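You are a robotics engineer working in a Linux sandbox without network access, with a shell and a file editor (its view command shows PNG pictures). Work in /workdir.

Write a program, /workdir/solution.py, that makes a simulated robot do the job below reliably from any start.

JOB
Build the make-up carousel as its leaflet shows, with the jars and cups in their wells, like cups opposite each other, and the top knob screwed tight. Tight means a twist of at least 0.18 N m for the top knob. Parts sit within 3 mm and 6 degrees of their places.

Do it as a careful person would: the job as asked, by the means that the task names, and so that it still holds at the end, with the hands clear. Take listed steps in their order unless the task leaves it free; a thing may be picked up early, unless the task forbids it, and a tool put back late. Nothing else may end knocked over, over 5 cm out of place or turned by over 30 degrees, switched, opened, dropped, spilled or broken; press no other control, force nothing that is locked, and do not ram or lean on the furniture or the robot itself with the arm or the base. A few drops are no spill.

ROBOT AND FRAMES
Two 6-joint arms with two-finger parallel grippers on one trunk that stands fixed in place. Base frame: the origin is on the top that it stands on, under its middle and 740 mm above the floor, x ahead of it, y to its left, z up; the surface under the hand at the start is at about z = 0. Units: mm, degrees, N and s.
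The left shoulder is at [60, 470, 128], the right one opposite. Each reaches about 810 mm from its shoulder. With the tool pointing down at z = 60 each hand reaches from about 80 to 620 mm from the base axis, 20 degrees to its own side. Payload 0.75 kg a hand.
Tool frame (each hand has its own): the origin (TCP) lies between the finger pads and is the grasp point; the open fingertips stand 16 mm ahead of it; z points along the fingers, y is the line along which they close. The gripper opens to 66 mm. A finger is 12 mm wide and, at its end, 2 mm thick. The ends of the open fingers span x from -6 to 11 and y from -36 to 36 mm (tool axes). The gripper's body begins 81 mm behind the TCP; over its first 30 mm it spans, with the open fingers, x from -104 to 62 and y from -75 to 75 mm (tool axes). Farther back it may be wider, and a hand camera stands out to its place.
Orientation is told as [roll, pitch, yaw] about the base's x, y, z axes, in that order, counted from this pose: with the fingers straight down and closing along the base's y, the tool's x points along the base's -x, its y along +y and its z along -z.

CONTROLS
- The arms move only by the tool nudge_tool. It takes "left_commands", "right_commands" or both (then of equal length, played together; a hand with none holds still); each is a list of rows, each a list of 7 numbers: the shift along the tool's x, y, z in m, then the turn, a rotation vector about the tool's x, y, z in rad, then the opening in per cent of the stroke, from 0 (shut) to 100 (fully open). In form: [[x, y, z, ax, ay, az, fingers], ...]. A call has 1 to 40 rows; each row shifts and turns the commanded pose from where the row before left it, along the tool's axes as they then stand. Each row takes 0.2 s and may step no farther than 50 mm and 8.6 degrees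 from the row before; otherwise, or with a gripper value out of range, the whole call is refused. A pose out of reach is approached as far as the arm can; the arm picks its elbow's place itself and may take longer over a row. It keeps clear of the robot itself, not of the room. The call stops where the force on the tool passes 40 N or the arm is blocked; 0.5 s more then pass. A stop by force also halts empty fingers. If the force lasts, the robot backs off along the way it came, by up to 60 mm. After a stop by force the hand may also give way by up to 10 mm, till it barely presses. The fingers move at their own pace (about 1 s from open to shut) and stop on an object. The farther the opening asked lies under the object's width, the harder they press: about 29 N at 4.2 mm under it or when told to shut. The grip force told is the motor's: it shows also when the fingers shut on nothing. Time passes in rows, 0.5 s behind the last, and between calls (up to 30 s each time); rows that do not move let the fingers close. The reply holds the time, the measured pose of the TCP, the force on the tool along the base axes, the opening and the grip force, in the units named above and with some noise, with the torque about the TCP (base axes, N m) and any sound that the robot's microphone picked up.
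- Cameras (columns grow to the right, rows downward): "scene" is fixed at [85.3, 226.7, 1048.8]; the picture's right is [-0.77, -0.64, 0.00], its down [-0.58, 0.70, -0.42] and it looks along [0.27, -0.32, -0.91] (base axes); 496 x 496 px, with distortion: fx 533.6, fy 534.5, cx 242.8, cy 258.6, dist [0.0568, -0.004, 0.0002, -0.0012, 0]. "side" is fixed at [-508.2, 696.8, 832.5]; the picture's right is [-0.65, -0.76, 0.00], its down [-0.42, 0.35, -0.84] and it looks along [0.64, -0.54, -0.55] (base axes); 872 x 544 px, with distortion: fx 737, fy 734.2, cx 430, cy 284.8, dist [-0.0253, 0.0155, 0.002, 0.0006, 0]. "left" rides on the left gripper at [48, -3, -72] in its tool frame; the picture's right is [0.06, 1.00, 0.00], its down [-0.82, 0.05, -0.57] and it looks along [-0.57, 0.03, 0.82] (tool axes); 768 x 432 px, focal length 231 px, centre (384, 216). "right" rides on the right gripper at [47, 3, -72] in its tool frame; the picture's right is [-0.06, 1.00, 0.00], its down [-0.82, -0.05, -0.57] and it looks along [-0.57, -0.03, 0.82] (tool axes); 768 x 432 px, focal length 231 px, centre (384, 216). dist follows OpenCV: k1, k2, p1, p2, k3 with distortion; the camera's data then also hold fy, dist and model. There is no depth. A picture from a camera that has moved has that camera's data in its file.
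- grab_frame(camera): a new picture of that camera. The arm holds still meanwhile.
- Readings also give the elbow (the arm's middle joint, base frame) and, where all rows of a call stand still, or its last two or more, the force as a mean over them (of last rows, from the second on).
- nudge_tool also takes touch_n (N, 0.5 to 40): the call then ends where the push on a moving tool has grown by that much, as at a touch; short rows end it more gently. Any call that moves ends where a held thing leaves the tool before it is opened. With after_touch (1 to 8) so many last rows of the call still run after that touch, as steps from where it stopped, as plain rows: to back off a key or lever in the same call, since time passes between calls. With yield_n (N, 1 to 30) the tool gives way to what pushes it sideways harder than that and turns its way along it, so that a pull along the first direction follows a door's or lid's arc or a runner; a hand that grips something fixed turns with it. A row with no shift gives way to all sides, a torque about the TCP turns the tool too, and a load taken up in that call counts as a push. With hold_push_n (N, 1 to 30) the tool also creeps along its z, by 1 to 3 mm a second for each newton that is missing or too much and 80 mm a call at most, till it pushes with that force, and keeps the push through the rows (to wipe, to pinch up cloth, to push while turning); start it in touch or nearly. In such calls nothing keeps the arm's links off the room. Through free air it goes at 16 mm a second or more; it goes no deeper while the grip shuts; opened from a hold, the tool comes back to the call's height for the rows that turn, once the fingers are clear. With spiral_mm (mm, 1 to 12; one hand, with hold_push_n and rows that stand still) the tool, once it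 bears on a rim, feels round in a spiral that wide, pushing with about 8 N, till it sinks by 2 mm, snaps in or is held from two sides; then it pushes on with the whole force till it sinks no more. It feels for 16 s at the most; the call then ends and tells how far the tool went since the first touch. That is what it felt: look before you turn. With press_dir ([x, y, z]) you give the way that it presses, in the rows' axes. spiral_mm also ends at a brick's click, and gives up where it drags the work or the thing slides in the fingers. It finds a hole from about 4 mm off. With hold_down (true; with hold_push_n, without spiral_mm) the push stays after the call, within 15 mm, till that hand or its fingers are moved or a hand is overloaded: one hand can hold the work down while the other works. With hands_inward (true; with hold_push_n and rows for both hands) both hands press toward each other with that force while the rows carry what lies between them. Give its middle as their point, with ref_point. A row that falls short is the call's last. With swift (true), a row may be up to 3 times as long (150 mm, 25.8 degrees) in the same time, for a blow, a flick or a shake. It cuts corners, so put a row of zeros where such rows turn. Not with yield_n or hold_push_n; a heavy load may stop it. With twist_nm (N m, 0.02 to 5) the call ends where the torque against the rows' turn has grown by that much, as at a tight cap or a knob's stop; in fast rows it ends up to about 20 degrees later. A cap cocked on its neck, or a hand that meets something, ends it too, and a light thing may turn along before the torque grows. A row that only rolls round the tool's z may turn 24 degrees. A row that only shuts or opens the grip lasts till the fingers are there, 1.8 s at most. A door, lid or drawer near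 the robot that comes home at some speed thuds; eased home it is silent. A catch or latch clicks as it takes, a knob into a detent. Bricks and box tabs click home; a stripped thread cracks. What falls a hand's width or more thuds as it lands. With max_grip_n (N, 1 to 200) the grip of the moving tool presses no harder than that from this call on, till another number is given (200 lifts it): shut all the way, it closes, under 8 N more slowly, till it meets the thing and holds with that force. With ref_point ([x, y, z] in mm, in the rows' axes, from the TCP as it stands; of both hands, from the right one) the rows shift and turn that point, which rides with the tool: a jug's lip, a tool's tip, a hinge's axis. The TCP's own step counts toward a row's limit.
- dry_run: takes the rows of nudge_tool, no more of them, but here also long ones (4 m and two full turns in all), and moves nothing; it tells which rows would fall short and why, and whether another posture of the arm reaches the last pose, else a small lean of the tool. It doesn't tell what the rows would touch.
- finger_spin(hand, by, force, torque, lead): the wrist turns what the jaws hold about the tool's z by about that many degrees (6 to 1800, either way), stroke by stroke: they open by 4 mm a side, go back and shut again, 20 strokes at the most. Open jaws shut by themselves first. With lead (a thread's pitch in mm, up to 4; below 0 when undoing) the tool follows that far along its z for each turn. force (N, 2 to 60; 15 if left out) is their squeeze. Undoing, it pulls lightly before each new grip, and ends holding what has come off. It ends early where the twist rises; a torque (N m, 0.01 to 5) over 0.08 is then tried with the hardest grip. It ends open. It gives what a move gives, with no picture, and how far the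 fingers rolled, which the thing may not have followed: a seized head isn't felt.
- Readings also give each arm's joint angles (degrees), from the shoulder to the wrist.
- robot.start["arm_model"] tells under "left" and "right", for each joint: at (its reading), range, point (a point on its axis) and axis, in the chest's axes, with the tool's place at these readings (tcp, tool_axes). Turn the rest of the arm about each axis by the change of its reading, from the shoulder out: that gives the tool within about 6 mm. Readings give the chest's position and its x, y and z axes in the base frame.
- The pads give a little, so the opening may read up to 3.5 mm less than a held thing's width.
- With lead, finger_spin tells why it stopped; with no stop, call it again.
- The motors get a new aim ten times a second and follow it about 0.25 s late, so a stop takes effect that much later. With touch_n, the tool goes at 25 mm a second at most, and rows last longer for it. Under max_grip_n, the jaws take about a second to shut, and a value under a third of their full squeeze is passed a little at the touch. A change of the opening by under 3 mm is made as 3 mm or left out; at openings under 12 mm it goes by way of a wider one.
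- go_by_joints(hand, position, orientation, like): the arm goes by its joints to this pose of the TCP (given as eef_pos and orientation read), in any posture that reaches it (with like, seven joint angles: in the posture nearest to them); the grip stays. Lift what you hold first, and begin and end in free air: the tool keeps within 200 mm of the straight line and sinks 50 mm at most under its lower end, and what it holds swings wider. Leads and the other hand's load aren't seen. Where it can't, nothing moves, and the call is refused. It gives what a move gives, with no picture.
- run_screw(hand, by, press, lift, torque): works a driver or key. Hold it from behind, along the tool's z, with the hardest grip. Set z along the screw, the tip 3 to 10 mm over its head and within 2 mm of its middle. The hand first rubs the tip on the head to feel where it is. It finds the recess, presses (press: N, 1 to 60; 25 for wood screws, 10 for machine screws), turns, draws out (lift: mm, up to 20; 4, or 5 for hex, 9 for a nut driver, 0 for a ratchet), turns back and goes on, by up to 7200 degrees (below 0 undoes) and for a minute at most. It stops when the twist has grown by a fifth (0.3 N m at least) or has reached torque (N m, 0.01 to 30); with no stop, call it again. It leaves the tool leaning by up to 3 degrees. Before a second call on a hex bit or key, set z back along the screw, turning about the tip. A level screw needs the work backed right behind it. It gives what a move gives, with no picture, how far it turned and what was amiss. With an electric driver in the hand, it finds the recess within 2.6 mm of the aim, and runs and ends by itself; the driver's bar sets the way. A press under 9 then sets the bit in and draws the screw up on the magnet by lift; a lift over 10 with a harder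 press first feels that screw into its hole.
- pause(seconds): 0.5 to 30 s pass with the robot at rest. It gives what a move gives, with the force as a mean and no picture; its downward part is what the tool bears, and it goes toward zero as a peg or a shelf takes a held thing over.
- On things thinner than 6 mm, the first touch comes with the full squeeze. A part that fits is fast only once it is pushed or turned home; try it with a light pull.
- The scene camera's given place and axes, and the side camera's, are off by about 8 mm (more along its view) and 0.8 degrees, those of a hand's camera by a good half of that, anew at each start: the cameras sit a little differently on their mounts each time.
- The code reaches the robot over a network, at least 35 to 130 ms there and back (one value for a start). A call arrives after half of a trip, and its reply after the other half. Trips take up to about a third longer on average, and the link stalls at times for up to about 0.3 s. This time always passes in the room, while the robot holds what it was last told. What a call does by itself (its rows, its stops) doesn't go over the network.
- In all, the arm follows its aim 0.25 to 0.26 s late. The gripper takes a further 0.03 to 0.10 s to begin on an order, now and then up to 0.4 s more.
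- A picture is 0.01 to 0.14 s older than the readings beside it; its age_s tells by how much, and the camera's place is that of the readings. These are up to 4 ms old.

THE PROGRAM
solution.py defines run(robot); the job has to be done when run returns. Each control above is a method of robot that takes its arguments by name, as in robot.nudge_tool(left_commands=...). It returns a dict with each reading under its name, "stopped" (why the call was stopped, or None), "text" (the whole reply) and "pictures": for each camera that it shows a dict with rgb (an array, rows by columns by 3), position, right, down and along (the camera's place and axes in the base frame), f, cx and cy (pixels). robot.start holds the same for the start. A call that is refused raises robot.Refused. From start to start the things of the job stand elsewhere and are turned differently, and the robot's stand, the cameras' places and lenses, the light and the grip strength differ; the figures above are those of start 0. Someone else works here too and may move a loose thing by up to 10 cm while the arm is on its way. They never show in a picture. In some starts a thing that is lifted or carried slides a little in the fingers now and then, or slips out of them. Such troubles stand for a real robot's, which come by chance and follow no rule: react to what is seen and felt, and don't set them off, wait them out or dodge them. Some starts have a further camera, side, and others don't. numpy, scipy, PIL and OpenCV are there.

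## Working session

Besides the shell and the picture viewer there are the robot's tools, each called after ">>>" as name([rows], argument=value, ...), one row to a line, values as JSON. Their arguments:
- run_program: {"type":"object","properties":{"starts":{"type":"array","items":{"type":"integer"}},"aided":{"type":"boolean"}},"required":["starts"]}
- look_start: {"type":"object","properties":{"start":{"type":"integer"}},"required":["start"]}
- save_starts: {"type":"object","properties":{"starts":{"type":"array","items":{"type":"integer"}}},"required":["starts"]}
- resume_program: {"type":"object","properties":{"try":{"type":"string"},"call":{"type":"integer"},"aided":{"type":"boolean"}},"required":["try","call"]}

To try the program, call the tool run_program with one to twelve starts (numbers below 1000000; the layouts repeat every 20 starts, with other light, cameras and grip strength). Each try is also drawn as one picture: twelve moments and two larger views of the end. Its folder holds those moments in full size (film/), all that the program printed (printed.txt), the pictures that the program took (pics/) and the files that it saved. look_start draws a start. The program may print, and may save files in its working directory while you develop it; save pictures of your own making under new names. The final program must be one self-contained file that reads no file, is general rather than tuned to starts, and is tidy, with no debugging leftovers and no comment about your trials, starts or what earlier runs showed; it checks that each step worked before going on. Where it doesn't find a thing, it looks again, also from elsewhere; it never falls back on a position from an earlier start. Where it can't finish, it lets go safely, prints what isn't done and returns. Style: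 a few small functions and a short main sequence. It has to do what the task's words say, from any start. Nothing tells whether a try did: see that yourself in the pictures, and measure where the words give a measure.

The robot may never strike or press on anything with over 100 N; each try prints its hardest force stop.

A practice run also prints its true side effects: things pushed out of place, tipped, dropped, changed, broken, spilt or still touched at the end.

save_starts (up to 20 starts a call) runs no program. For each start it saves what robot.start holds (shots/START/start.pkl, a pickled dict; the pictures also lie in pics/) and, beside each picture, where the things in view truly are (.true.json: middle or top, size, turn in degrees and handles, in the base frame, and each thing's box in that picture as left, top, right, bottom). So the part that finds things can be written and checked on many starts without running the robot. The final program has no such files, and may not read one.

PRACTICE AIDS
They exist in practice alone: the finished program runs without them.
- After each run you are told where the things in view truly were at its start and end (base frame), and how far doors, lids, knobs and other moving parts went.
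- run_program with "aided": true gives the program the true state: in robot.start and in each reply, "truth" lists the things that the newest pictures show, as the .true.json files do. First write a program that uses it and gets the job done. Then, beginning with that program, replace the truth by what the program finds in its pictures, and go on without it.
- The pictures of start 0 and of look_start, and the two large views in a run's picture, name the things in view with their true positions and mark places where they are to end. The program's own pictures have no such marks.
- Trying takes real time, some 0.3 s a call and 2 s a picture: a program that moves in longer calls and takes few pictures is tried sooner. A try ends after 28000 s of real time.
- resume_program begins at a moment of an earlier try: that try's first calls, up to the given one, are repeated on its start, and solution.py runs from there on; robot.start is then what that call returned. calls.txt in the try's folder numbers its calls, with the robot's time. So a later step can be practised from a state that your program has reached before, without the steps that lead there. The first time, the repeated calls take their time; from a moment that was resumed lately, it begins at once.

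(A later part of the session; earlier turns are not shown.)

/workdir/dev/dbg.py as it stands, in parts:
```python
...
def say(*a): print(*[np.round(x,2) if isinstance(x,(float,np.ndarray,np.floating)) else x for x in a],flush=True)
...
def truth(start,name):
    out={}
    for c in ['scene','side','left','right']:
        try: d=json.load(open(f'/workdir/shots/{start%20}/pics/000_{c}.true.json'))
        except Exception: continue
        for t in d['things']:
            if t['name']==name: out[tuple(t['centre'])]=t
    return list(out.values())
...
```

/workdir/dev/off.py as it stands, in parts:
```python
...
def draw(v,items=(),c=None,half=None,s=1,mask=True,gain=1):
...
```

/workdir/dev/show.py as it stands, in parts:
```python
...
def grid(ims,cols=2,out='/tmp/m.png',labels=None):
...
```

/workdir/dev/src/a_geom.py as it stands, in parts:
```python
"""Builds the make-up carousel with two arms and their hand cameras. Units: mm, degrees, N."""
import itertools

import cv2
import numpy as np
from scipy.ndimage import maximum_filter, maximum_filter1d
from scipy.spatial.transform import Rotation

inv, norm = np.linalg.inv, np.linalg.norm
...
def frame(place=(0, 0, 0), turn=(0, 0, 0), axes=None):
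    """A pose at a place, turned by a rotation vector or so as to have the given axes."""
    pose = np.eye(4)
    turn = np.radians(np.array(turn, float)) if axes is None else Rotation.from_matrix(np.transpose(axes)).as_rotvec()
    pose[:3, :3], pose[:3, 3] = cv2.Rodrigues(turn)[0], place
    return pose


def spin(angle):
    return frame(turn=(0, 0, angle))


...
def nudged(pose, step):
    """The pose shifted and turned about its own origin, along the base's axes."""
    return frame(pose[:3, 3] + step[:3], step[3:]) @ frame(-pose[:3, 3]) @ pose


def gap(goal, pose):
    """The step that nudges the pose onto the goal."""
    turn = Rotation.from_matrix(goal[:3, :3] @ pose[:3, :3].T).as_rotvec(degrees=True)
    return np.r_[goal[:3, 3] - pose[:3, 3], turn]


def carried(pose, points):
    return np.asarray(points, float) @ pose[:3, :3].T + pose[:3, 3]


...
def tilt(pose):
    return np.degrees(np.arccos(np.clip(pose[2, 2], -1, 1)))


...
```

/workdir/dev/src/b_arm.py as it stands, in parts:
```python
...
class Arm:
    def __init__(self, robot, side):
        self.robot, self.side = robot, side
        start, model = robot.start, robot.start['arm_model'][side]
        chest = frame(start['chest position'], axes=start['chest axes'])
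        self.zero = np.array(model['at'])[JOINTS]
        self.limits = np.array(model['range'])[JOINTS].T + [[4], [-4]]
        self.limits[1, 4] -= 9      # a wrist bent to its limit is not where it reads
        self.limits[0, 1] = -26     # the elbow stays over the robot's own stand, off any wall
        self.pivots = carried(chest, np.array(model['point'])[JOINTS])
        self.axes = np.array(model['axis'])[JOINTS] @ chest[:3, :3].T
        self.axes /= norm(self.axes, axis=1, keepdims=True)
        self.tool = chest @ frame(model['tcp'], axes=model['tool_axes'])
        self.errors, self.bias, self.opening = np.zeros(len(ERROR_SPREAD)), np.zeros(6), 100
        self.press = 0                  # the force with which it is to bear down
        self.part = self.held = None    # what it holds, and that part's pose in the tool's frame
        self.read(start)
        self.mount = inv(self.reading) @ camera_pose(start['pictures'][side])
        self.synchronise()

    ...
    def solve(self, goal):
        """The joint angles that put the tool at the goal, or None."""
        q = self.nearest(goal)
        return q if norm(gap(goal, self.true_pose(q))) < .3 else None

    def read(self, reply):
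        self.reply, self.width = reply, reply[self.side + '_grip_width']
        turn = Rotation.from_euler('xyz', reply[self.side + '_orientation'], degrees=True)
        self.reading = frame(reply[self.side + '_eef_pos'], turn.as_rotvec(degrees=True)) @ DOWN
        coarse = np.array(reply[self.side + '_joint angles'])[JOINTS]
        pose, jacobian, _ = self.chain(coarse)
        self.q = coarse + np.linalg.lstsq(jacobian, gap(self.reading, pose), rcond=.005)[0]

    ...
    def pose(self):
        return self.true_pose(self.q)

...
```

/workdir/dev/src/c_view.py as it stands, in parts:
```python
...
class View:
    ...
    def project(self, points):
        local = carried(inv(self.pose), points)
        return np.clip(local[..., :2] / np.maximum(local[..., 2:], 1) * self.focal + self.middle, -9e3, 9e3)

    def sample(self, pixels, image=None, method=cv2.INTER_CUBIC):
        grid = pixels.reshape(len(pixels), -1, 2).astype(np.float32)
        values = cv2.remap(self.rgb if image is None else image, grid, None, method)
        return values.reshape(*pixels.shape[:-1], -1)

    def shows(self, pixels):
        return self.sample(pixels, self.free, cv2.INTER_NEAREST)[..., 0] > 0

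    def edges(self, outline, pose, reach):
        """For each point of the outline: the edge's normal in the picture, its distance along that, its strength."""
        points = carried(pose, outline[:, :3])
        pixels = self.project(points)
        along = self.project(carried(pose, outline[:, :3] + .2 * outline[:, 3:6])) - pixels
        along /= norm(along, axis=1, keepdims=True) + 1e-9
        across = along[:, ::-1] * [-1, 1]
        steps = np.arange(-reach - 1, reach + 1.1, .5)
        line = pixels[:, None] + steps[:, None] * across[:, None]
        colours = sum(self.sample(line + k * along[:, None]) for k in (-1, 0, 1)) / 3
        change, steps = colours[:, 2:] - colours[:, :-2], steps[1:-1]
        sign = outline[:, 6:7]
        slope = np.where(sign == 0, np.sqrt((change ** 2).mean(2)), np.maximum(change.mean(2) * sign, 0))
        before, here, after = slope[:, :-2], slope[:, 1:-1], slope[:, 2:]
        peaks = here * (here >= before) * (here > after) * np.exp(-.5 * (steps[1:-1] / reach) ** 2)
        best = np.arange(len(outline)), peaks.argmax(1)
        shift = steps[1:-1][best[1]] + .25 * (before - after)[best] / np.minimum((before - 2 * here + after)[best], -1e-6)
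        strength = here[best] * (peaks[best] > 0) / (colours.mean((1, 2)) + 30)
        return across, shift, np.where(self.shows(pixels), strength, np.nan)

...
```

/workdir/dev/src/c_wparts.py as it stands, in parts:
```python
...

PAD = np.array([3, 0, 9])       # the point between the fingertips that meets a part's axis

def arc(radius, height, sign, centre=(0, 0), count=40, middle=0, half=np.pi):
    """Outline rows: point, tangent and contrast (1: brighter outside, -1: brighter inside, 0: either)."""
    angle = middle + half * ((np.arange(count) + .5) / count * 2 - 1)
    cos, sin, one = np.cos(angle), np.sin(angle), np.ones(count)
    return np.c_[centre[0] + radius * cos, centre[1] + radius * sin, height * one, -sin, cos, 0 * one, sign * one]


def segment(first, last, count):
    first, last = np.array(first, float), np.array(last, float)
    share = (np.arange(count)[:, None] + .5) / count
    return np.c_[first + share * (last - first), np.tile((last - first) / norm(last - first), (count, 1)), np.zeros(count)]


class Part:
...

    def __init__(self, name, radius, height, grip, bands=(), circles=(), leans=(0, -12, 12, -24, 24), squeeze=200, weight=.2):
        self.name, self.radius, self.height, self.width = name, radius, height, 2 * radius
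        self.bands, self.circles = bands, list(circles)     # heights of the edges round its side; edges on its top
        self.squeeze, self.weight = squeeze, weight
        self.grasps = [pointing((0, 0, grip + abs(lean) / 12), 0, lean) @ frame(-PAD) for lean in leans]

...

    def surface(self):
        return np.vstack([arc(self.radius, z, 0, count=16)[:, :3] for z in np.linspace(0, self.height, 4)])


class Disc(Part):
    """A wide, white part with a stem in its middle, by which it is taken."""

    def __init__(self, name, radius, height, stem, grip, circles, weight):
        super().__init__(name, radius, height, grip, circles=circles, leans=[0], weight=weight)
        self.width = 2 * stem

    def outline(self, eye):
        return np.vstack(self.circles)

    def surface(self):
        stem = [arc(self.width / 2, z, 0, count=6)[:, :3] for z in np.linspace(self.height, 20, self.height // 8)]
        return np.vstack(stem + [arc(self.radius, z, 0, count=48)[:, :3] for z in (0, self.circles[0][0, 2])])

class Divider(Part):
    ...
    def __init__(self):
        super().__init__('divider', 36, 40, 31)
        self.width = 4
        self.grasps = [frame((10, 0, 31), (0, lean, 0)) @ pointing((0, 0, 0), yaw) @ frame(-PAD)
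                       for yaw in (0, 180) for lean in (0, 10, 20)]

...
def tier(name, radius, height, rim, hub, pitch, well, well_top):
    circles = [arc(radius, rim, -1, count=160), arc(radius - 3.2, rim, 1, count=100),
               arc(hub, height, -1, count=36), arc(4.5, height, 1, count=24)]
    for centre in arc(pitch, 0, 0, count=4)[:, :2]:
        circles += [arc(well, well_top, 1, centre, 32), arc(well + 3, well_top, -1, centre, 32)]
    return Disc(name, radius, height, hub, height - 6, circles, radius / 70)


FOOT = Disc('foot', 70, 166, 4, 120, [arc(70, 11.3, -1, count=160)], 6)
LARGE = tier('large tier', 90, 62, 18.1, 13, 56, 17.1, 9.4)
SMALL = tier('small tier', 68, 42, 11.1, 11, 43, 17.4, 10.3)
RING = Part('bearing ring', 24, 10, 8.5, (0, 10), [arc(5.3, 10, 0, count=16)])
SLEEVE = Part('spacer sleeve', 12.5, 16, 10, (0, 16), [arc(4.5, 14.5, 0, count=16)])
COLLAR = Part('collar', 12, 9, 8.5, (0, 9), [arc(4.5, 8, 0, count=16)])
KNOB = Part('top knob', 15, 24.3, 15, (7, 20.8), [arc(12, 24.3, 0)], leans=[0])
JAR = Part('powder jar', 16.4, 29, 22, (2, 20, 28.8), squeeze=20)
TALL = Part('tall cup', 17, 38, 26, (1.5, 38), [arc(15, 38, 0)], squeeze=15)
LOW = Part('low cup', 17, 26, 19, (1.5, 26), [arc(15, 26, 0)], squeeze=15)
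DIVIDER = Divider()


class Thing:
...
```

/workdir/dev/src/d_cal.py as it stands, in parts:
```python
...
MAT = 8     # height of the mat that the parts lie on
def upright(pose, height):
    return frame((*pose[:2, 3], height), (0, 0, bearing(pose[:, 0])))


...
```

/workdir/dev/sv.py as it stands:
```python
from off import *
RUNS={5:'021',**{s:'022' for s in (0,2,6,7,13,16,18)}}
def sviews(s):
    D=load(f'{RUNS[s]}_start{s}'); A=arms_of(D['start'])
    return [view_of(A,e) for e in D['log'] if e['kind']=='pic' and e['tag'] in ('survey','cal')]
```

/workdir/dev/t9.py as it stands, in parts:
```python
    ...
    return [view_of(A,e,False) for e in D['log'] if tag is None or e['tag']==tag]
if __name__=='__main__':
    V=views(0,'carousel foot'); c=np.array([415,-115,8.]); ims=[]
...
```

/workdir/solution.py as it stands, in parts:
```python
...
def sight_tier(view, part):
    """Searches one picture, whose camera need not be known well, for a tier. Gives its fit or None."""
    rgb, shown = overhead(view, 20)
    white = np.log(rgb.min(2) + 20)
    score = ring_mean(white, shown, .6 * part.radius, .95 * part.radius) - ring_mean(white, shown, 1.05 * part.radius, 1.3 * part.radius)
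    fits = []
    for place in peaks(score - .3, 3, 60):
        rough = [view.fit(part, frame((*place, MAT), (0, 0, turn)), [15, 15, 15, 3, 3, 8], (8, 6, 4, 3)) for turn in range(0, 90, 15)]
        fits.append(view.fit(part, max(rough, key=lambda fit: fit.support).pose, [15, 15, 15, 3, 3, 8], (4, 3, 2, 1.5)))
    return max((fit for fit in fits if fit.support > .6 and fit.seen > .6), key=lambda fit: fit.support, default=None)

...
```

```bash
cd /workdir/dev; python3 - <<'E'
s=open('src/c_view.py').read()
i=s.index("    def edges(self")
s=s[:i]+'''    def edges(self, part, pose, reach):
        """For each point of the part's outline: how it moves with the pose, how far off an edge is, and how strong."""
        outline = part.outline(carried(inv(pose), self.pose[:3, 3]))
        points = carried(pose, outline[:, :3])
        pixels = self.project(points)
        along = self.project(carried(pose, outline[:, :3] + .2 * outline[:, 3:6])) - pixels
        along /= norm(along, axis=1, keepdims=True) + 1e-9
        across = along[:, ::-1] * [-1, 1]
        steps = np.arange(-reach - 1, reach + 1.1, .5)
        line = pixels[:, None] + steps[:, None] * across[:, None]
        colours = sum(self.sample(line + k * along[:, None]) for k in (-1, 0, 1)) / 3
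        change, steps = colours[:, 2:] - colours[:, :-2], steps[2:-2]
        sign = outline[:, 6:7]
        slope = np.where(sign == 0, np.sqrt((change ** 2).mean(2)), np.maximum(change.mean(2) * sign, 0))
        before, here, after = slope[:, :-2], slope[:, 1:-1], slope[:, 2:]
        peaks = here * (here >= before) * (here > after) * np.exp(-.5 * (steps / reach) ** 2)
        best = np.arange(len(outline)), peaks.argmax(1)
        shift = steps[best[1]] + .25 * (before - after)[best] / np.minimum((before - 2 * here + after)[best], -1e-6)
        strength = here[best] * (peaks[best] > 0) / (colours.mean((1, 2)) + 30)
        local = carried(inv(self.pose), points)
        depth = np.maximum(local[:, 2:], 1)
        pull = np.c_[across, -(across * local[:, :2] / depth).sum(1)] * self.focal / depth @ self.pose[:3, :3].T
        jacobian = np.c_[pull, np.radians(np.cross(points - pose[:3, 3], pull))]
        return jacobian, shift, np.where(self.shows(pixels), strength, np.nan)

    def tints(self, points):
        """Log red and log blue over green at those of the points that show."""
        pixels = self.project(points)
        shade = np.log(self.sample(pixels).clip(0) + 5)[self.shows(pixels)]
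        return shade[:, ::2] - shade[:, 1:2] - self.arm.white


class Fit:
    """Moves a part's outline, by about the spread at most, onto the edges in the views.
    seen is the share of it that is in view, and support the share of that which lies on edges."""

    def __init__(self, views, part, guess, spread, reaches=(8, 5, 3, 2, 1.5)):
        self.view, self.part, self.pose = views[0], part, guess
        prior = np.diag(1 / np.array(spread, float) ** 2)
        for reach in reaches:
            jacobian, shift, strength = map(np.concatenate, zip(*(view.edges(part, self.pose, reach) for view in views)))
            step, strayed, clear = np.zeros(6), gap(self.pose, guess), strength > .03
            for scale in np.maximum([reach, reach / 2, reach / 4, reach / 5], .35):
                weight = clear / (1 + ((shift - jacobian @ step) / scale) ** 2) / max(1, reach / 2) ** 2
                self.information = jacobian.T @ (jacobian * weight[:, None])
                step = np.linalg.solve(self.information + prior, jacobian.T @ (weight * shift) - prior @ strayed)
            self.pose = nudged(self.pose, step)
        seen = np.isfinite(strength)
        self.seen, self.support = seen.mean(), (clear & (abs(shift - jacobian @ step) < .8)).sum() / max(seen.sum(), 1)
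'''
open('src/c_view.py','w').write(s)

s=open('src/b_arm.py').read()
s=s.replace("        self.press = 0 ","        self.white = np.zeros(2)        # its camera's colour cast\n        self.press = 0 ")
open('src/b_arm.py','w').write(s)

s=open('src/c_wparts.py').read()
s=s.replace("""    def __init__(self, name, radius, height, grip, bands=(), circles=(), leans=(0, -12, 12, -24, 24), squeeze=200, weight=.2):
        self.name, self.radius, self.height, self.width = name, radius, height, 2 * radius
""","""    def __init__(self, name, count, tint, radius, height, grip, bands=(), circles=(), leans=LEANS, squeeze=200, weight=.2):
        self.name, self.count, self.tint = name, count, tint
        self.radius, self.height, self.width = radius, height, 2 * radius
""")
s=s.replace("PAD = np.array([3, 0, 9]) ","WHITE, GREY, BRASS, PINK, TEAL, PURPLE = (0, 0), (0, .06), (.15, -.35), (.35, .12), (-.53, .03), (.23, .44)\nLEANS = (0, -12, 12, -24, 24)\nPAD = np.array([3, 0, 9]) ")
s=s.replace("super().__init__(name, radius, height, grip, circles","super().__init__(name, 1, WHITE, radius, height, grip, circles")
s=s.replace("super().__init__('divider', 36, 40, 31)","super().__init__('divider', 4, PINK, 36, 40, 31)")
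for a,b in (("'bearing ring', ","1, GREY, "),("'spacer sleeve', ","1, PINK, "),("'collar', ","1, BRASS, "),("'top knob', ","1, BRASS, "),("'powder jar', ","4, GREY, "),("'tall cup', ","2, TEAL, "),("'low cup', ","2, PURPLE, ")): s=s.replace(a,a+b)
s=s.replace("""np.linspace(0, self.height, 4)])

""","""np.linspace(0, self.height, 4)])

    def core(self):
        \"\"\"Points that show the part's tint from any side.\"\"\"
        return arc(.65 * self.radius, self.height - 3, 0, count=12)[:, :3]

    def stances(self, fallen):
        \"\"\"Poses in which it may rest on the origin: upright, or else askew on an edge, on its side, upside down.\"\"\"
        if not fallen:
            return [np.eye(4)]
        middle = frame((0, 0, -self.height / 2))
        askew = [spin(turn) @ frame((0, 0, self.height / 2 + 4), (0, 18, 0)) @ middle for turn in range(0, 360, 90)]
        lying = [spin(turn) @ frame((0, 0, self.radius), (0, 90, 0)) @ middle for turn in range(0, 360, 15)]
        return askew + lying * (self.height > self.radius) + [frame((0, 0, self.height), (0, 180, 0))] * (self.height > 20)

""",1)
s=s.replace("""    def surface(self):
        stem =""","""    def core(self):
        return arc(.65 * self.radius, 6, 0, count=12)[:, :3]

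    def stances(self, fallen):
        return [spin(turn) for turn in range(0, 90 if len(self.circles) > 1 else 1, 10)] * (not fallen)

    def surface(self):
        stem =""")
s=s.replace("""    def surface(self):
        return np.array(list(it""","""    def core(self):
        return segment((-30, 0, 37), (30, 0, 37), 12)[:, :3]

    def stances(self, fallen):
        stance = frame((0, self.height / 2, 2), (90, 0, 0)) if fallen else frame((0, 0, 3))
        return [spin(turn) @ stance for turn in range(0, 180, 10)]

    def surface(self):
        return np.array(list(it""")
s=s.replace("DIVIDER = Divider()\n","DIVIDER = Divider()\nPARTS = (LARGE, SMALL, FOOT, DIVIDER, RING, TALL, LOW, JAR, KNOB, SLEEVE, COLLAR)\n")
open('src/c_wparts.py','w').write(s)
s=open('src/a_geom.py').read()
s=s.replace("from scipy.spatial","from scipy.signal import fftconvolve\nfrom scipy.spatial").replace("import itertools\n","import itertools\nimport warnings\n")
open('src/a_geom.py','w').write(s)
E
cat > src/f_find.py <<'E'


# ---------------------------------------------------------------- finding the parts

CELL = 3
TABLE = np.stack(np.meshgrid(np.arange(0., 570, CELL), np.arange(-600., 600, CELL), indexing='ij'), -1)


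def plan_view(views, height):
    """The table as from straight above, at this height: in each cell the median log colour that the views show."""
    points, layers = np.dstack([TABLE, height + 0 * TABLE[..., 0]]), []
    for view in views:
        pixels, rays = view.project(points), view.pose[:3, 3] - points
        shown = view.shows(pixels) & (rays[..., 2] > .55 * norm(rays, axis=2))
        shade = np.log(view.sample(pixels, method=cv2.INTER_LINEAR) + 5) - np.insert(view.arm.white, 1, 0)
        layers.append(np.where(shown[..., None], shade, np.nan).astype(np.float32))
    with warnings.catch_warnings(action='ignore'):
        return np.nanmedian(layers, 0)


def edge_field(plan):
    """The plan's edges as complex numbers of twice their angle, near 1 in size where an edge is clear."""
    down, across = np.gradient(plan, axis=(0, 1))
    field = np.nan_to_num(((across - 1j * down) ** 2).mean(2))
    return field / (abs(field) + .002)


def from_above(part, stance):
    """The points and directions of the part's outline, as from high above."""
    outline = part.outline(carried(inv(stance), (1, 0, 900)))
    outline = np.c_[carried(stance, outline[:, :3]), outline[:, 3:6] @ stance[:3, :3].T]
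    return outline[abs(outline[:, 5]) < .7]


def matches(field, outline, least):
    """The places on the table where the outline fits the edges, each after its score."""
    cells = np.round(outline[:, :2] / CELL).astype(int)
    size = abs(cells).max()
    kernel = np.zeros((2 * size + 1, 2 * size + 1), complex)
    np.add.at(kernel, tuple((size - cells).T), np.exp(-2j * np.arctan2(outline[:, 4], outline[:, 3])))
    score = fftconvolve(field, kernel / len(cells), 'same').real
    return [(score[i, j], TABLE[i, j]) for i, j in np.argwhere((score == maximum_filter(score, 7)) & (score > least))]


def sight_tier(view, part):
    """Searches one picture, whose camera need not be known well, for a tier. Gives its fit or None."""
    field, fits = edge_field(cv2.blur(plan_view([view], 20), (4, 4))), []
    rim = np.vstack([arc(part.radius * size, 0, 0, count=90) for size in (.96, 1, 1.04)])
    for _, place in sorted(matches(field, rim, .25), key=lambda match: -match[0])[:3]:
        spread = [15, 15, 15, 3, 3, 8]
        rough = [Fit([view], part, frame((*place, MAT), (0, 0, turn)), spread, (8, 6, 4, 3)) for turn in range(0, 90, 15)]
        fits.append(Fit([view], part, max(rough, key=lambda fit: fit.support).pose, spread, (4, 3, 2, 1.5)))
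    return max((fit for fit in fits if fit.support > .6 and fit.seen > .6), key=lambda fit: fit.support, default=None)


def find_mat(views):
    """The mat's corners with the lowest and the highest x and y."""
    plan = plan_view(views, MAT)
    bluish = np.uint8(plan[..., 2] - plan[..., 0] > -.1)
    _, labels, sizes, _ = cv2.connectedComponentsWithStats(cv2.morphologyEx(bluish, cv2.MORPH_OPEN, np.ones((3, 3))))
    mat = labels == 1 + sizes[1:, cv2.CC_STAT_AREA].argmax()
    rows, columns = (np.flatnonzero(share > .6 * share.max()) for share in (mat.mean(1), mat.mean(0)))
    return TABLE[rows[0], columns[0]] - CELL / 2, TABLE[rows[-1], columns[-1]] + CELL / 2


def examine(views, part, guess):
    """Fits the part in the views of one arm that show that place best; None if it is not there."""
    core = carried(guess, part.core())
    views = sorted((view for view in views if view.shows(view.project(core)).mean() > .8),
                   key=lambda view: norm(view.pose[:3, 3] - core[0]))
    views = [view for view in views if view.arm is views[0].arm][:4]
    if not views or norm(np.median(np.vstack([view.tints(core) for view in views]), 0) - part.tint) > .22:
        return None
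    level = guess[2, 2] > .99
    fit = Fit(views, part, guess, [4, 4, 3] + ([1, 1, 5] if level else [8, 8, 8]), (5, 3, 2, 1.5))
    return fit
E
cat > t16.py <<'E'
from sv import *
import sys
def white(V,s):
    for side in ('left','right'):
        t=truth(s,'large tier' if side=='left' else 'small tier')[0]['centre']; W=[v for v in V if v.arm.side==side]
        W[0].arm.white=np.median(np.vstack([v.tints(arc(45,12,0,t[:2],60)[:,:3]) for v in W]),0)
if __name__=='__main__':
  for s in map(int,sys.argv[1:]):
    V=sviews(s); t0=time.time(); n=''.join(v.arm.side[0]+p.name[0].upper() for v in V for p in (LARGE,SMALL) if sight_tier(v,p)); print(n,time.time()-t0); t0=time.time()
    white(V,s); lo,hi=find_mat(V); floor=lambda p:MAT*((p>lo)&(p<hi)).all(-1); F={}; say('start',s,'mat',lo,hi)
    for part in PARTS:
        C=[]
        for st in part.stances(False):
            o=from_above(part,st); h=6*round(np.median(o[:,2])/6)
            if h not in F: F[h]=edge_field(plan_view(V,floor(TABLE)+h))
            C+=[(sc,frame((*p,floor(p)))@st) for sc,p in matches(F[h],o,.2)]
        C.sort(key=lambda c:-c[0]); out=[]
        for k,(sc,T) in enumerate(C[:40]):
            f=examine(V,part,T)
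            if f and f.support>.3 and all(norm(f.pose[:2,3]-g.pose[:2,3])>15 for _,_,g in out): out.append((k,sc,f))
        print(' ',part.name[:9],len(C),*['#%d %.2f/%.2f(%d,%d,%.0f)'%(k,sc,f.support,*f.pose[:3,3]) for k,sc,f in sorted(out,key=lambda e:-e[2].support)[:part.count+1]])
    print(time.time()-t0)
E
python3 t16.py 0 18
```

```text
 8.715522766113281
start 0 mat [ 244.5 -394.5] [520.5 328.5]
  large tie 9 #0 0.45/0.82(425,134,8)
  small tie 20 #0 0.53/0.92(434,-289,8)
  foot 48 #0 0.96/0.94(411,-119,7) #1 0.86/0.55(434,-291,4)
  divider 3233 #0 0.80/0.41(363,-437,2) #24 0.55/0.34(283,492,6) #1 0.66/0.33(374,510,-1)
  bearing r 102 #2 0.46/0.87(366,291,6) #24 0.30/0.46(556,-244,5)
  tall cup 177 #0 0.77/0.70(286,-218,7) #1 0.68/0.38(222,-488,0)
  low cup 177 #3 0.73/0.81(281,-80,6) #6 0.62/0.36(225,-411,1)
  powder ja 244 #7 0.64/0.82(280,106,7) #2 0.71/0.81(204,261,-0) #1 0.74/0.79(360,8,7) #3 0.71/0.78(293,36,8) #15 0.44/0.46(552,-160,2)
  top knob 163 #0 0.84/0.75(335,-275,8)
  spacer sl 137 #0 0.60/0.93(485,324,8) #18 0.34/0.40(286,488,2)
  collar 142 #0 0.79/0.74(270,-25,6)
5.383448839187622
 8.13480019569397
start 18 mat [ 247.5 -403.5] [523.5 433.5]
  large tie 9 #0 0.42/0.61(424,239,8)
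  small tie 19 #0 0.47/0.90(439,-184,8) #10 0.31/0.32(390,13,10)
  foot 51 #0 0.94/0.98(389,14,8) #1 0.74/0.57(440,-185,4)
  divider 3510 #2 0.72/0.92(365,-334,10) #1 0.76/0.91(455,-334,10) #0 0.81/0.89(410,-334,11) #9 0.65/0.88(500,-334,10) #36 0.55/0.37(411,-318,9)
  bearing r 107 #3 0.51/0.89(376,418,8) #21 0.30/0.57(561,-135,5)
  tall cup 194 #1 0.78/0.88(289,-114,8) #0 0.88/0.84(159,-258,-1)
  low cup 175 #6 0.63/0.87(335,-253,8) #3 0.66/0.77(278,-394,7)
  powder ja 277 #7 0.61/0.88(278,1,7) #6 0.62/0.85(280,209,7) #0 0.80/0.84(200,297,-0) #2 0.71/0.78(279,274,8) #29 0.36/0.53(556,-16,1)
  top knob 176 #1 0.74/0.85(272,-46,7) #19 0.35/0.36(390,-365,6)
  spacer sl 141 #0 0.84/0.98(479,408,8) #16 0.33/0.33(414,-305,11)
  collar 148 #1 0.75/0.90(290,98,8) #9 0.41/0.45(282,3,9)
5.370346784591675
```

```bash
cd /workdir/dev; python3 - <<'E'
s=open('src/f_find.py').read()
s=s.replace("share > .6 * share.max()","share > .25 * share.max()")
i=s.index("def examine")
s=s[:i]+'''def floor_at(mat, places):
    return MAT * ((places > mat[0]) & (places < mat[1])).all(-1)


def examine(views, part, guess):
    """Fits the part in those views of one arm that show that place best. Gives the fit, or None if it is not there."""
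    core = carried(guess, part.core())
    views = sorted((view for view in views if view.shows(view.project(core)).mean() > .8),
                   key=lambda view: norm(view.pose[:3, 3] - core[0]))
    views = [view for view in views if view.arm is views[0].arm][:4]
    if not views or norm(np.median(np.vstack([view.tints(core) for view in views]), 0) - part.tint) > .22:
        return None
    fit = Fit(views, part, guess, [4, 4, 3] + ([1, 1, 5] if tilt(guess) < 1 else [8, 8, 8]), (5, 3, 2, 1.5))
    return fit if fit.support > SURE else None


def locate(views, mat, wanted):
    """Finds the wanted parts (a list with repeats) on the table, the upright ones first."""
    fields, found = {}, []

    def taken(pose):
        return any(norm(middle(thing.part, thing.pose)[:2] - pose[:2, 3]) < thing.part.width / 2 + 9 or
                   isinstance(thing.part, Disc) and norm(thing.pose[:2, 3] - pose[:2, 3]) < thing.part.radius for thing in found)

    for fallen, part in itertools.product((False, True), PARTS):
        missing, guesses = wanted.count(part) - sum(thing.part is part for thing in found), []
        for stance in part.stances(fallen) * (missing > 0):
            outline = from_above(part, stance)
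            height = 6 * round(np.median(outline[:, 2]) / 6)
            if height not in fields:
                fields[height] = edge_field(plan_view(views, floor_at(mat, TABLE) + height))
            guesses += [(score, frame((*place, floor_at(mat, place))), stance) for score, place in matches(fields[height], outline, .25)]
        guesses = sorted((guess for guess in guesses if not taken(guess[1])), key=lambda guess: -guess[0])
        fits = [(examine(views, part, place @ stance), stance) for _, place, stance in guesses[:300 if fallen else 60]]
        for fit, stance in sorted((entry for entry in fits if entry[0]), key=lambda entry: -entry[0].support):
            if missing and not taken(fit.pose @ frame((0, 0, part.height / 2))):
                floor = MAT * (fit.pose[2, 3] - stance[2, 3] > MAT / 2)
                found.append(Thing(part, fit.pose if fallen else upright(fit.pose, floor + stance[2, 3])))
                found[-1].support = fit.support
                missing -= 1
    return found


def middle(part, pose):
    return carried(pose, (0, 0, part.height / 2))
'''
s=s.replace("CELL = 3\n","CELL = 3\nSURE = .55      # the share of an outline that has to lie on edges\n")
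open('src/f_find.py','w').write(s)
s=open('t16.py').read()
i=s.index("if __name__")
s=s[:i]+'''if __name__=='__main__':
  for s in map(int,sys.argv[1:]):
    V=sviews(s); white(V,s); t0=time.time(); mat=find_mat(V); W=locate(V,mat,[p for p in PARTS for _ in range(p.count)])
    say('start',s,'mat',*mat,len(W),time.time()-t0); print('  ',*['%s %.2f(%d,%d,%.0f%s)'%(t.part.name.split()[-1 if t.part in(KNOB,SLEEVE) else 0][:3],t.support,*t.pose[:3,3],'/%d'%tilt(t.pose) if tilt(t.pose)>1 else '') for t in W])
'''
open('t16.py','w').write(s)
E
python3 t16.py 0 2 5 6 7 13 16 18; python3 -c "
from sv import *
v=sviews(0)[3]; field=edge_field(cv2.blur(plan_view([v], 20), (4, 4))); rim = np.vstack([arc(90 * size, 0, 0, count=90) for size in (.96, 1, 1.04)]); print(sorted(matches(field,rim,.05),key=lambda m:-m[0])[:3],np.isnan(field).mean(),abs(field).mean())"
```

```text
start 0 mat [ 241.5 -505.5] [523.5 328.5] 19 7.81
   lar 0.82(425,134,8) sma 0.92(434,-289,8) foo 0.94(411,-119,8) div 0.84(359,-438,11) div 0.81(403,-439,11) div 0.81(448,-439,11) div 0.68(493,-440,11) bea 0.87(366,291,8) tal 0.70(286,-218,8) low 0.81(281,-80,8) pow 0.82(280,106,8) pow 0.81(204,261,0) pow 0.79(360,8,8) pow 0.78(293,36,8) kno 0.75(335,-275,8) sle 0.93(485,324,8) col 0.74(270,-25,8) tal 0.57(231,-488,3/17) low 0.63(231,-411,4/20)
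start 2 mat [ 247.5 -397.5] [526.5 436.5] 19 8.49
   lar 0.87(424,243,8) sma 0.89(442,-180,8) foo 0.98(412,40,8) div 0.82(369,-330,11) div 0.80(459,-329,11) div 0.79(414,-330,11) div 0.79(504,-329,11) bea 0.84(179,252,0) tal 0.79(260,-309,8) tal 0.71(374,-75,8) low 0.86(336,-180,8) low 0.71(119,-249,0) pow 0.84(304,-60,8) pow 0.83(279,187,8) pow 0.68(279,277,8) kno 0.81(290,18,8) sle 0.97(438,422,8) col 0.89(272,107,8) pow 0.86(229,389,16/91)
start 5 mat [ 238.5 -505.5] [520.5 334.5] 19 5.91
   lar 0.86(420,137,8) sma 0.91(431,-286,8) foo 0.93(418,-94,8) div 0.86(445,-436,11) div 0.83(400,-436,11) div 0.80(355,-435,11) div 0.74(490,-437,11) bea 0.81(166,191,0) tal 0.75(282,-215,8) tal 0.74(156,-382,0) low 0.70(261,-456,8) low 0.69(293,-84,8) pow 0.88(275,109,8) pow 0.81(274,44,8) pow 0.78(275,174,8) pow 0.69(199,267,0) kno 0.71(310,-279,8) sle 0.95(469,282,8) col 0.92(266,-23,8)
start 6 mat [ 247.5 -403.5] [526.5 433.5] 19 6.39
   lar 0.88(427,239,8) sma 0.92(441,-184,8) foo 0.98(430,35,8) div 0.94(366,-334,11) div 0.90(455,-334,11) div 0.89(500,-335,11) div 0.88(410,-334,11) bea 0.92(181,290,0) tal 0.88(291,-114,8) low 0.90(322,-190,8) low 0.86(173,-303,0) pow 0.86(273,206,8) pow 0.81(282,145,8) pow 0.79(266,396,8) pow 0.77(282,275,8) kno 0.86(274,-46,8) sle 0.98(473,403,8) col 0.92(277,92,8) tal 0.93(243,-267,6/24)
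start 7 mat [ 244.5 -406.5] [526.5 430.5] 19 6.52
   lar 0.88(427,235,8) sma 0.92(438,-189,8) foo 0.90(419,28,8) div 0.88(452,-339,11) div 0.86(407,-338,11) div 0.85(362,-338,11) div 0.62(500,-339,3) bea 0.83(362,383,8) tal 0.84(331,-126,8) low 0.88(289,-185,8) low 0.83(167,-276,0) pow 0.89(282,206,8) pow 0.81(281,141,8) pow 0.80(282,271,8) pow 0.69(205,317,0) kno 0.77(295,-33,8) sle 0.97(426,416,8) col 0.92(283,40,8) tal 0.84(226,-338,17/90)
start 13 mat [ 247.5 -403.5] [523.5 430.5] 19 6.36
   lar 0.83(425,237,8) sma 0.93(418,-185,8) foo 0.98(390,12,8) div 0.91(455,-336,11) div 0.87(410,-336,11) div 0.86(365,-336,11) div 0.79(500,-336,11) bea 0.75(379,384,8) tal 0.86(290,-116,8) low 0.93(277,-198,8) low 0.80(174,-291,0) pow 0.88(280,142,8) pow 0.87(202,410,0) pow 0.83(280,208,8) pow 0.80(296,262,8) kno 0.87(285,-44,8) sle 0.97(439,387,8) col 0.94(282,13,8) tal 0.85(237,-363,4/19)
start 16 mat [ 244.5 -403.5] [523.5 433.5] 18 6.12
   lar 0.88(423,238,8) sma 0.92(437,-185,8) foo 0.92(397,-9,8) div 0.93(362,-335,11) div 0.89(452,-335,11) div 0.86(407,-335,11) bea 0.84(356,410,8) tal 0.84(329,-124,8) tal 0.82(165,-277,0) low 0.88(267,-125,8) pow 0.88(278,208,8) pow 0.86(205,302,0) pow 0.82(278,144,8) pow 0.70(278,274,8) kno 0.85(270,6,8) sle 0.96(480,398,8) col 0.84(340,97,8) low 0.89(230,-344,5/17)
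start 18 mat [ 247.5 -403.5] [523.5 433.5] 19 4.19
   lar 0.85(424,239,8) sma 0.92(439,-184,8) foo 0.98(389,14,8) div 0.92(365,-334,11) div 0.91(455,-334,11) div 0.89(410,-334,11) div 0.88(500,-334,11) bea 0.89(376,418,8) tal 0.88(289,-114,8) tal 0.84(159,-258,0) low 0.87(335,-253,8) low 0.77(278,-394,8) pow 0.88(278,1,8) pow 0.85(280,209,8) pow 0.84(200,297,0) pow 0.78(279,274,8) kno 0.85(272,-46,8) sle 0.98(479,408,8) col 0.90(290,98,8)
[] 0.0 0.0
```

```bash
cd /workdir/dev; python3 - <<'E'
s=open('src/f_find.py').read()
s=s.replace("cv2.blur(plan_view([view], 20), (4, 4))","cv2.GaussianBlur(plan_view([view], 20), (5, 5), 1.2)")
s=s.replace("""    return fit if fit.support > SURE else None
""","""    if fit.support > SURE / 2:      # the views do not agree to the last pixel
        fit.support = np.mean([Fit([view], part, fit.pose, [1] * 6, (2, 1.5)).support for view in views])
    return fit if fit.support > SURE else None
""").replace("guesses[:300 if fallen else 60]","guesses[:300]").replace("SURE = .55 ","SURE = .6  ")
open('src/f_find.py','w').write(s)
E
python3 t16.py 0 7 16 ; python3 -c "
from sv import *
for s in RUNS:
  V=sviews(s); o=[]
  for v in V:
    v.arm.errors=np.zeros(18); v.place()
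    o+=[v.arm.side[0]+p.name[0].upper() for p in (LARGE,SMALL) if sight_tier(v,p)]
  print(s,{k:o.count(k) for k in sorted(set(o))})
from t16 import white
V=sviews(16); white(V,16); T=frame((497,-335,11),(0,0,90)); core=carried(T,DIVIDER.core())
W=sorted((v for v in V if v.shows(v.project(core)).mean()>.8),key=lambda v:norm(v.pose[:3,3]-core[0]))[:4]
print([np.median(v.tints(core),0) for v in W]); f=Fit(W,DIVIDER,T,[4,4,3,1,1,5]); print(f.support,f.pose[:3,3])
grid([draw(v,[(DIVIDER.outline(carried(inv(f.pose),v.pose[:3,3])),f.pose)],c=T[:3,3]+[0,0,20],half=60,s=3) for v in W],4)"
```

```text
start 0 mat [ 241.5 -505.5] [523.5 328.5] 19 6.91
   lar 0.89(425,134,8) sma 0.92(434,-289,8) foo 0.97(411,-119,8) div 0.88(359,-438,11) div 0.85(403,-439,11) div 0.82(448,-439,11) div 0.72(493,-440,11) bea 0.86(366,291,8) tal 0.82(286,-218,8) low 0.82(281,-80,8) pow 0.88(204,261,0) pow 0.87(360,8,8) pow 0.85(280,106,8) pow 0.84(293,36,8) kno 0.75(335,-275,8) sle 0.94(485,324,8) col 0.88(270,-25,8) tal 0.63(234,-485,6/24) low 0.74(231,-411,4/20)
start 7 mat [ 244.5 -406.5] [526.5 430.5] 19 6.37
   lar 0.88(427,235,8) sma 0.92(438,-189,8) foo 0.99(419,28,8) div 0.93(362,-338,11) div 0.89(407,-338,11) div 0.89(452,-339,11) div 0.64(500,-339,3) bea 0.85(362,383,8) tal 0.84(331,-126,8) low 0.89(289,-185,8) low 0.84(167,-276,0) pow 0.90(282,206,8) pow 0.85(205,317,0) pow 0.85(281,141,8) pow 0.78(282,271,8) kno 0.85(295,-33,8) sle 0.97(426,416,8) col 0.94(283,40,8) tal 0.90(226,-338,17/90)
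start 16 mat [ 244.5 -403.5] [523.5 433.5] 19 6.45
   lar 0.88(423,238,8) sma 0.92(437,-185,8) foo 0.98(397,-9,8) div 0.93(362,-335,11) div 0.92(452,-335,11) div 0.87(407,-335,11) div 0.72(501,-334,3) bea 0.84(356,410,8) tal 0.87(329,-124,8) tal 0.82(165,-277,0) low 0.86(267,-125,8) pow 0.89(278,208,8) pow 0.86(278,144,8) pow 0.84(205,302,0) pow 0.80(278,274,8) kno 0.85(270,6,8) sle 0.96(480,398,8) col 0.88(340,97,8) low 0.89(230,-344,5/17)
5 {'lL': 10, 'lS': 1, 'rL': 1, 'rS': 11}
0 {'lL': 10, 'rS': 11}
2 {'lL': 10, 'lS': 1, 'rS': 11}
6 {'lL': 10, 'lS': 1, 'rS': 10}
7 {'lL': 11, 'lS': 1, 'rS': 11}
13 {'lL': 11, 'lS': 1, 'rS': 11}
16 {'lL': 11, 'lS': 1, 'rS': 11}
18 {'lL': 11, 'lS': 1, 'rS': 11}
[array([0.36, 0.12]), array([0.35, 0.09]), array([0.34, 0.12]), array([0.41, 0.12])]
0.8125 [ 497.82 -335.37    9.69]
```

View /tmp/m.png

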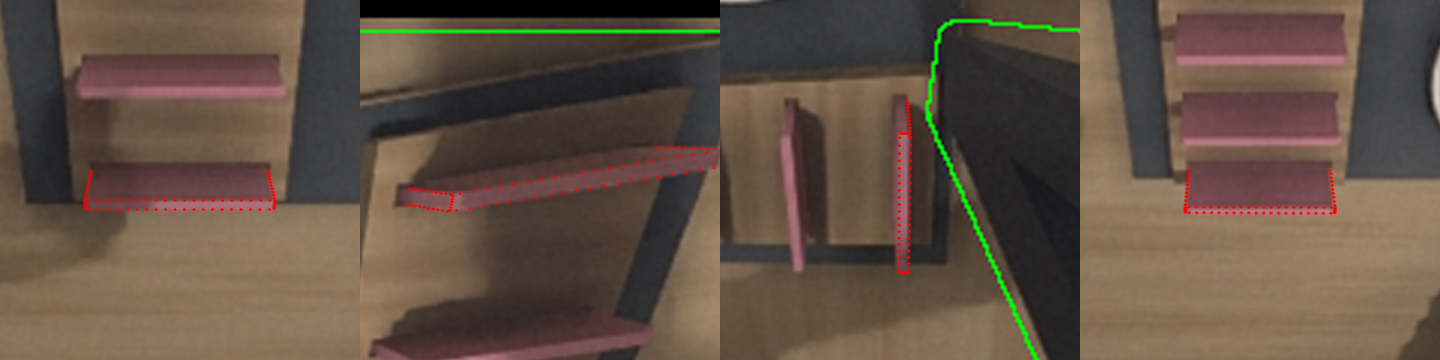

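```bash
cd /workdir/dev; python3 -c "
from t16 import *
for s in (16,7):
  V=sviews(s); white(V,s); mat=find_mat(V); st=DIVIDER.stances(False)[9]; o=from_above(DIVIDER,st); h=6*round(np.median(o[:,2])/6); F=edge_field(plan_view(V,floor_at(mat,TABLE)+h))
  for sc,p in matches(F,o,.2):
    if norm(p-[500,-335])<25:
        T=frame((*p,8))@st; f=examine(V,DIVIDER,T); core=carried(T,DIVIDER.core())
        W=sorted((v for v in V if v.shows(v.project(core)).mean()>.8),key=lambda v:norm(v.pose[:3,3]-core[0]))[:4]
        say(h,sc,p,f and f.support,f and f.pose[:3,3],np.median(np.vstack([v.tints(core) for v in W]),0))
"
```

```text
42 0.7 [ 501. -333.] 0.72 [ 501.74 -334.81    6.94] [ 0.27 -0.01]
42 0.55 [ 501. -312.] None None [ 0.26 -0.01]
42 0.6 [ 501. -333.] 0.64 [ 500.72 -339.36    4.96] [ 0.29 -0.02]
42 0.6 [ 501. -315.] None None [ 0.29 -0.02]
```

```bash
cd /workdir/dev; python3 - <<'E'
s=open('src/f_find.py').read()
s=s.replace("""    if fit.support > SURE / 2:      # the views do not agree to the last pixel
        fit.support = np.mean([Fit([view], part, fit.pose, [1] * 6, (2, 1.5)).support for view in views])
    return""","""    if fit.support > SURE / 2:
        fit = best_fit(views, part, guess, spread)
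        fit.support = np.mean([Fit([view], part, fit.pose, [1] * 6, (2, 1.5)).support for view in views])
    return""").replace("""    fit = Fit(views, part, guess, [4, 4, 3] + ([1, 1, 5] if tilt(guess) < 1 else [8, 8, 8]), (5, 3, 2, 1.5))
""","""    spread = [4, 4, 3] + ([1, 1, 5] if tilt(guess) < 1 else [8, 8, 8])
    fit = Fit(views, part, guess, spread, (5, 3, 1.5))
""")
open('src/f_find.py','w').write(s)
open('src/c_view.py','a').write('''

def best_fit(views, part, guess, spread, around=3):
    """The best of the fits from the guess and from places around it."""
    shifts = around * np.array([(0, 0, 0), (1, 0, 0), (-1, 0, 0), (0, 1, 0), (0, -1, 0)])
    return max((Fit(views, part, guess @ frame(shift), spread, (6, 4, 3, 2, 1.5)) for shift in shifts), key=lambda fit: fit.support)
''')
E
python3 t16.py 0 2 5 7 16 18 | cut -c1-520
```

```text
start 0 mat [ 241.5 -505.5] [523.5 328.5] 19 15.66
   lar 0.89(425,134,8) sma 0.92(434,-289,8) foo 0.97(411,-119,8) div 0.87(359,-438,11) div 0.86(403,-439,11) div 0.83(448,-440,11) div 0.79(493,-440,11) bea 0.85(366,291,8) tal 0.82(286,-218,8) low 0.83(281,-80,8) pow 0.88(204,261,0) pow 0.87(360,8,8) pow 0.85(280,106,8) pow 0.84(293,36,8) kno 0.75(335,-275,8) sle 0.95(485,324,8) col 0.88(270,-25,8) tal 0.66(232,-488,4/21) low 0.78(231,-411,4/19)
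start 2 mat [ 247.5 -397.5] [526.5 436.5] 19 17.99
   lar 0.87(424,243,8) sma 0.91(442,-180,8) foo 0.98(412,40,8) div 0.91(504,-329,11) div 0.86(369,-330,11) div 0.85(459,-329,11) div 0.81(414,-330,11) bea 0.86(179,252,0) tal 0.82(260,-309,8) tal 0.70(374,-74,8) low 0.86(336,-180,8) low 0.73(119,-250,0) pow 0.86(304,-60,8) pow 0.85(279,187,8) pow 0.83(279,277,8) kno 0.85(290,18,8) sle 0.97(438,422,8) col 0.90(272,107,8) pow 0.89(229,389,16/91)
start 5 mat [ 238.5 -505.5] [520.5 334.5] 19 10.83
   lar 0.86(420,137,8) sma 0.93(431,-286,8) foo 0.98(418,-94,8) div 0.88(445,-436,11) div 0.87(356,-435,11) div 0.86(490,-437,11) div 0.85(400,-436,11) bea 0.80(166,191,0) tal 0.81(282,-215,8) tal 0.78(156,-382,0) low 0.78(293,-84,8) low 0.74(261,-456,8) pow 0.88(275,109,8) pow 0.83(274,44,8) pow 0.81(275,174,8) pow 0.79(198,267,0) kno 0.73(310,-279,8) sle 0.96(469,282,8) col 0.94(266,-23,8)
start 7 mat [ 244.5 -406.5] [526.5 430.5] 19 15.91
   lar 0.88(427,235,8) sma 0.92(438,-189,8) foo 0.99(419,28,8) div 0.93(362,-338,11) div 0.89(407,-338,11) div 0.89(452,-339,11) div 0.87(497,-339,11) bea 0.85(362,383,8) tal 0.84(331,-126,8) low 0.89(289,-185,8) low 0.84(166,-276,0) pow 0.90(282,206,8) pow 0.85(205,317,0) pow 0.85(281,141,8) pow 0.79(282,271,8) kno 0.85(295,-33,8) sle 0.97(426,416,8) col 0.94(283,40,8) tal 0.91(226,-338,17/90)
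start 16 mat [ 244.5 -403.5] [523.5 433.5] 19 14.88
   lar 0.88(423,238,8) sma 0.92(437,-185,8) foo 0.98(397,-9,8) div 0.96(497,-335,11) div 0.93(362,-335,11) div 0.92(452,-335,11) div 0.87(407,-335,11) bea 0.84(356,410,8) tal 0.87(329,-124,8) tal 0.82(165,-277,0) low 0.86(267,-125,8) pow 0.89(278,208,8) pow 0.86(278,144,8) pow 0.84(205,302,0) pow 0.80(278,274,8) kno 0.85(270,6,8) sle 0.96(480,398,8) col 0.88(340,97,8) low 0.89(230,-344,5/16)
start 18 mat [ 247.5 -403.5] [523.5 433.5] 19 14.06
   lar 0.85(424,239,8) sma 0.92(439,-184,8) foo 0.98(389,14,8) div 0.97(500,-334,11) div 0.95(455,-334,11) div 0.93(365,-334,11) div 0.91(410,-334,11) bea 0.88(376,418,8) tal 0.87(159,-258,0) tal 0.87(289,-114,8) low 0.93(335,-253,8) low 0.79(278,-394,8) pow 0.89(280,209,8) pow 0.87(278,1,8) pow 0.86(200,297,0) pow 0.79(279,274,8) kno 0.85(272,-46,8) sle 0.98(479,408,8) col 0.90(290,98,8)
```

```bash
cd /workdir/dev; grep -h -E "^plan|gripped|turn" ../runs/017_start1/printed.txt | cut -c1-110 | head -40; grep -h gripped ../runs/013_start1/printed.txt; python3 -c "
from t16 import *
ims=[]
for s in (0,18):
  V=[v for v in sviews(s) if v.arm.side=='left']; mat=find_mat(sviews(s))
  for z in (8,60,80,100,120):
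    X,Y=np.meshgrid(np.arange(580,120,-1.5),np.arange(mat[1][1]+130,mat[1][1]-50,-1.5),indexing='ij'); P=np.dstack([X,Y,X*0+z]); L=[]
    for v in V:
        u=v.project(P); L.append(np.where(v.shows(u)[...,None],v.sample(u),np.nan))
    im=np.uint8(np.clip(np.nan_to_num(np.nanmean(L,0))*1.3,0,255))
    for d in (0,25,50): im[::6,int((130-d)/1.5)]=(255,0,0)
    for x in (200,300,400,500): im[int((580-x)/1.5),::6]=(0,0,255)
    ims.append(im)
grid(ims,10,labels=[8,60,80,100,120]*2)" 2>&1 | grep -v -i warn
```

```text
plan divider right -0.35 -0.63 lean 10.0 yaws 90.0 60.0 turn 0 seat 60.0
 gripped 2.9 24.8
plan divider right -0.36 -1.47 lean 10.0 yaws 90.0 -29.53 turn 0 seat -29.53
 gripped 2.9 25.1
plan divider right -0.49 -1.67 lean 10.0 yaws 90.0 64.61 turn 0 seat -115.39
 gripped 2.9 24.7
plan divider right -0.38 -0.57 lean 10.0 yaws 90.0 108.39 turn -45 seat 108.39
 turn at [-0.43  0.63  3.08  0.12 -0.04  0.09]
 turned [ 0.52  0.28  3.08  0.32 -0.1   0.18]
 gripped 2.9 24.8
plan powder jar right -0.51 -2.18 lean 24.0 yaws 40.0 63.1 turn 0 seat -116.9
 gripped 32.0 19.4
plan powder jar left -0.01 -2.35 lean 24.0 yaws -60.0 61.76 turn 0 seat 61.76
 gripped 32.0 17.4
plan powder jar left -0.32 -1.45 lean 24.0 yaws -20.0 -73.84 turn -45 seat 106.16
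 turn at [-0.38 -0.63  2.81 -0.28 -0.18  0.12]
 turned [-0.21 -0.29  2.85 -0.12 -0.07  0.18]
 gripped 32.0 19.2
plan powder jar left -0.9 -3.52 lean 24.0 yaws 100.0 -144.03 turn 90 seat 16.29
 turn at [ 0.44 -0.32  2.32 -0.1  -0.19  0.06]
 turned [-0.38  0.11  2.38 -0.07 -0.1  -0.  ]
 gripped 32.0 19.5
plan spacer sleeve left -0.62 -6.35 lean 24.0 yaws 80.0 -87.93 turn 0 seat 92.07
 gripped 23.8 24.9
plan small tier right -0.03 -0.77 lean 0.0 yaws 16.0 31.02 turn 0 seat 31.02
 gripped 20.9 24.6
plan tall cup right -0.16 -0.04 lean 0.0 yaws 60.0 76.9 turn 0 seat 58.18
 gripped 32.8 14.7
plan low cup right -0.01 -1.69 lean 0.0 yaws 40.0 147.04 turn 0 seat 147.04
 gripped 32.8 14.3
plan tall cup right -0.04 -0.03 lean 0.0 yaws -0.0 77.02 turn 0 seat -124.44
 gripped 33.1 14.2
plan low cup right -0.02 -2.03 lean 0.0 yaws 20.0 146.98 turn 0 seat -33.02
 gripped 32.8 14.7
plan collar left -0.04 -5.3 lean 0.0 yaws -20.0 -87.52 turn 0 seat -87.52
 gripped 22.7 25.2
plan top knob right -0.25 -0.29 lean 24.0 yaws -0.0 -20.0 turn 0 seat -20.0
 gripped 28.4 24.7
plan top knob right -0.05 -1.68 lean 0.0 yaws 59.82 72.57 turn 0 seat 72.57
 gripped 29.2 24.9
gripped 7.6 24.6 [ 1.29  0.81  4.26  0.33 -0.27  0.04]
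gripped 46.8 25.0 [ 0.15 -2.93  2.41 -0.47 -0.13 -0.13]
gripped 24.8 24.8 [ 1.04 -0.61  3.38 -0.28 -0.57  0.02]
```

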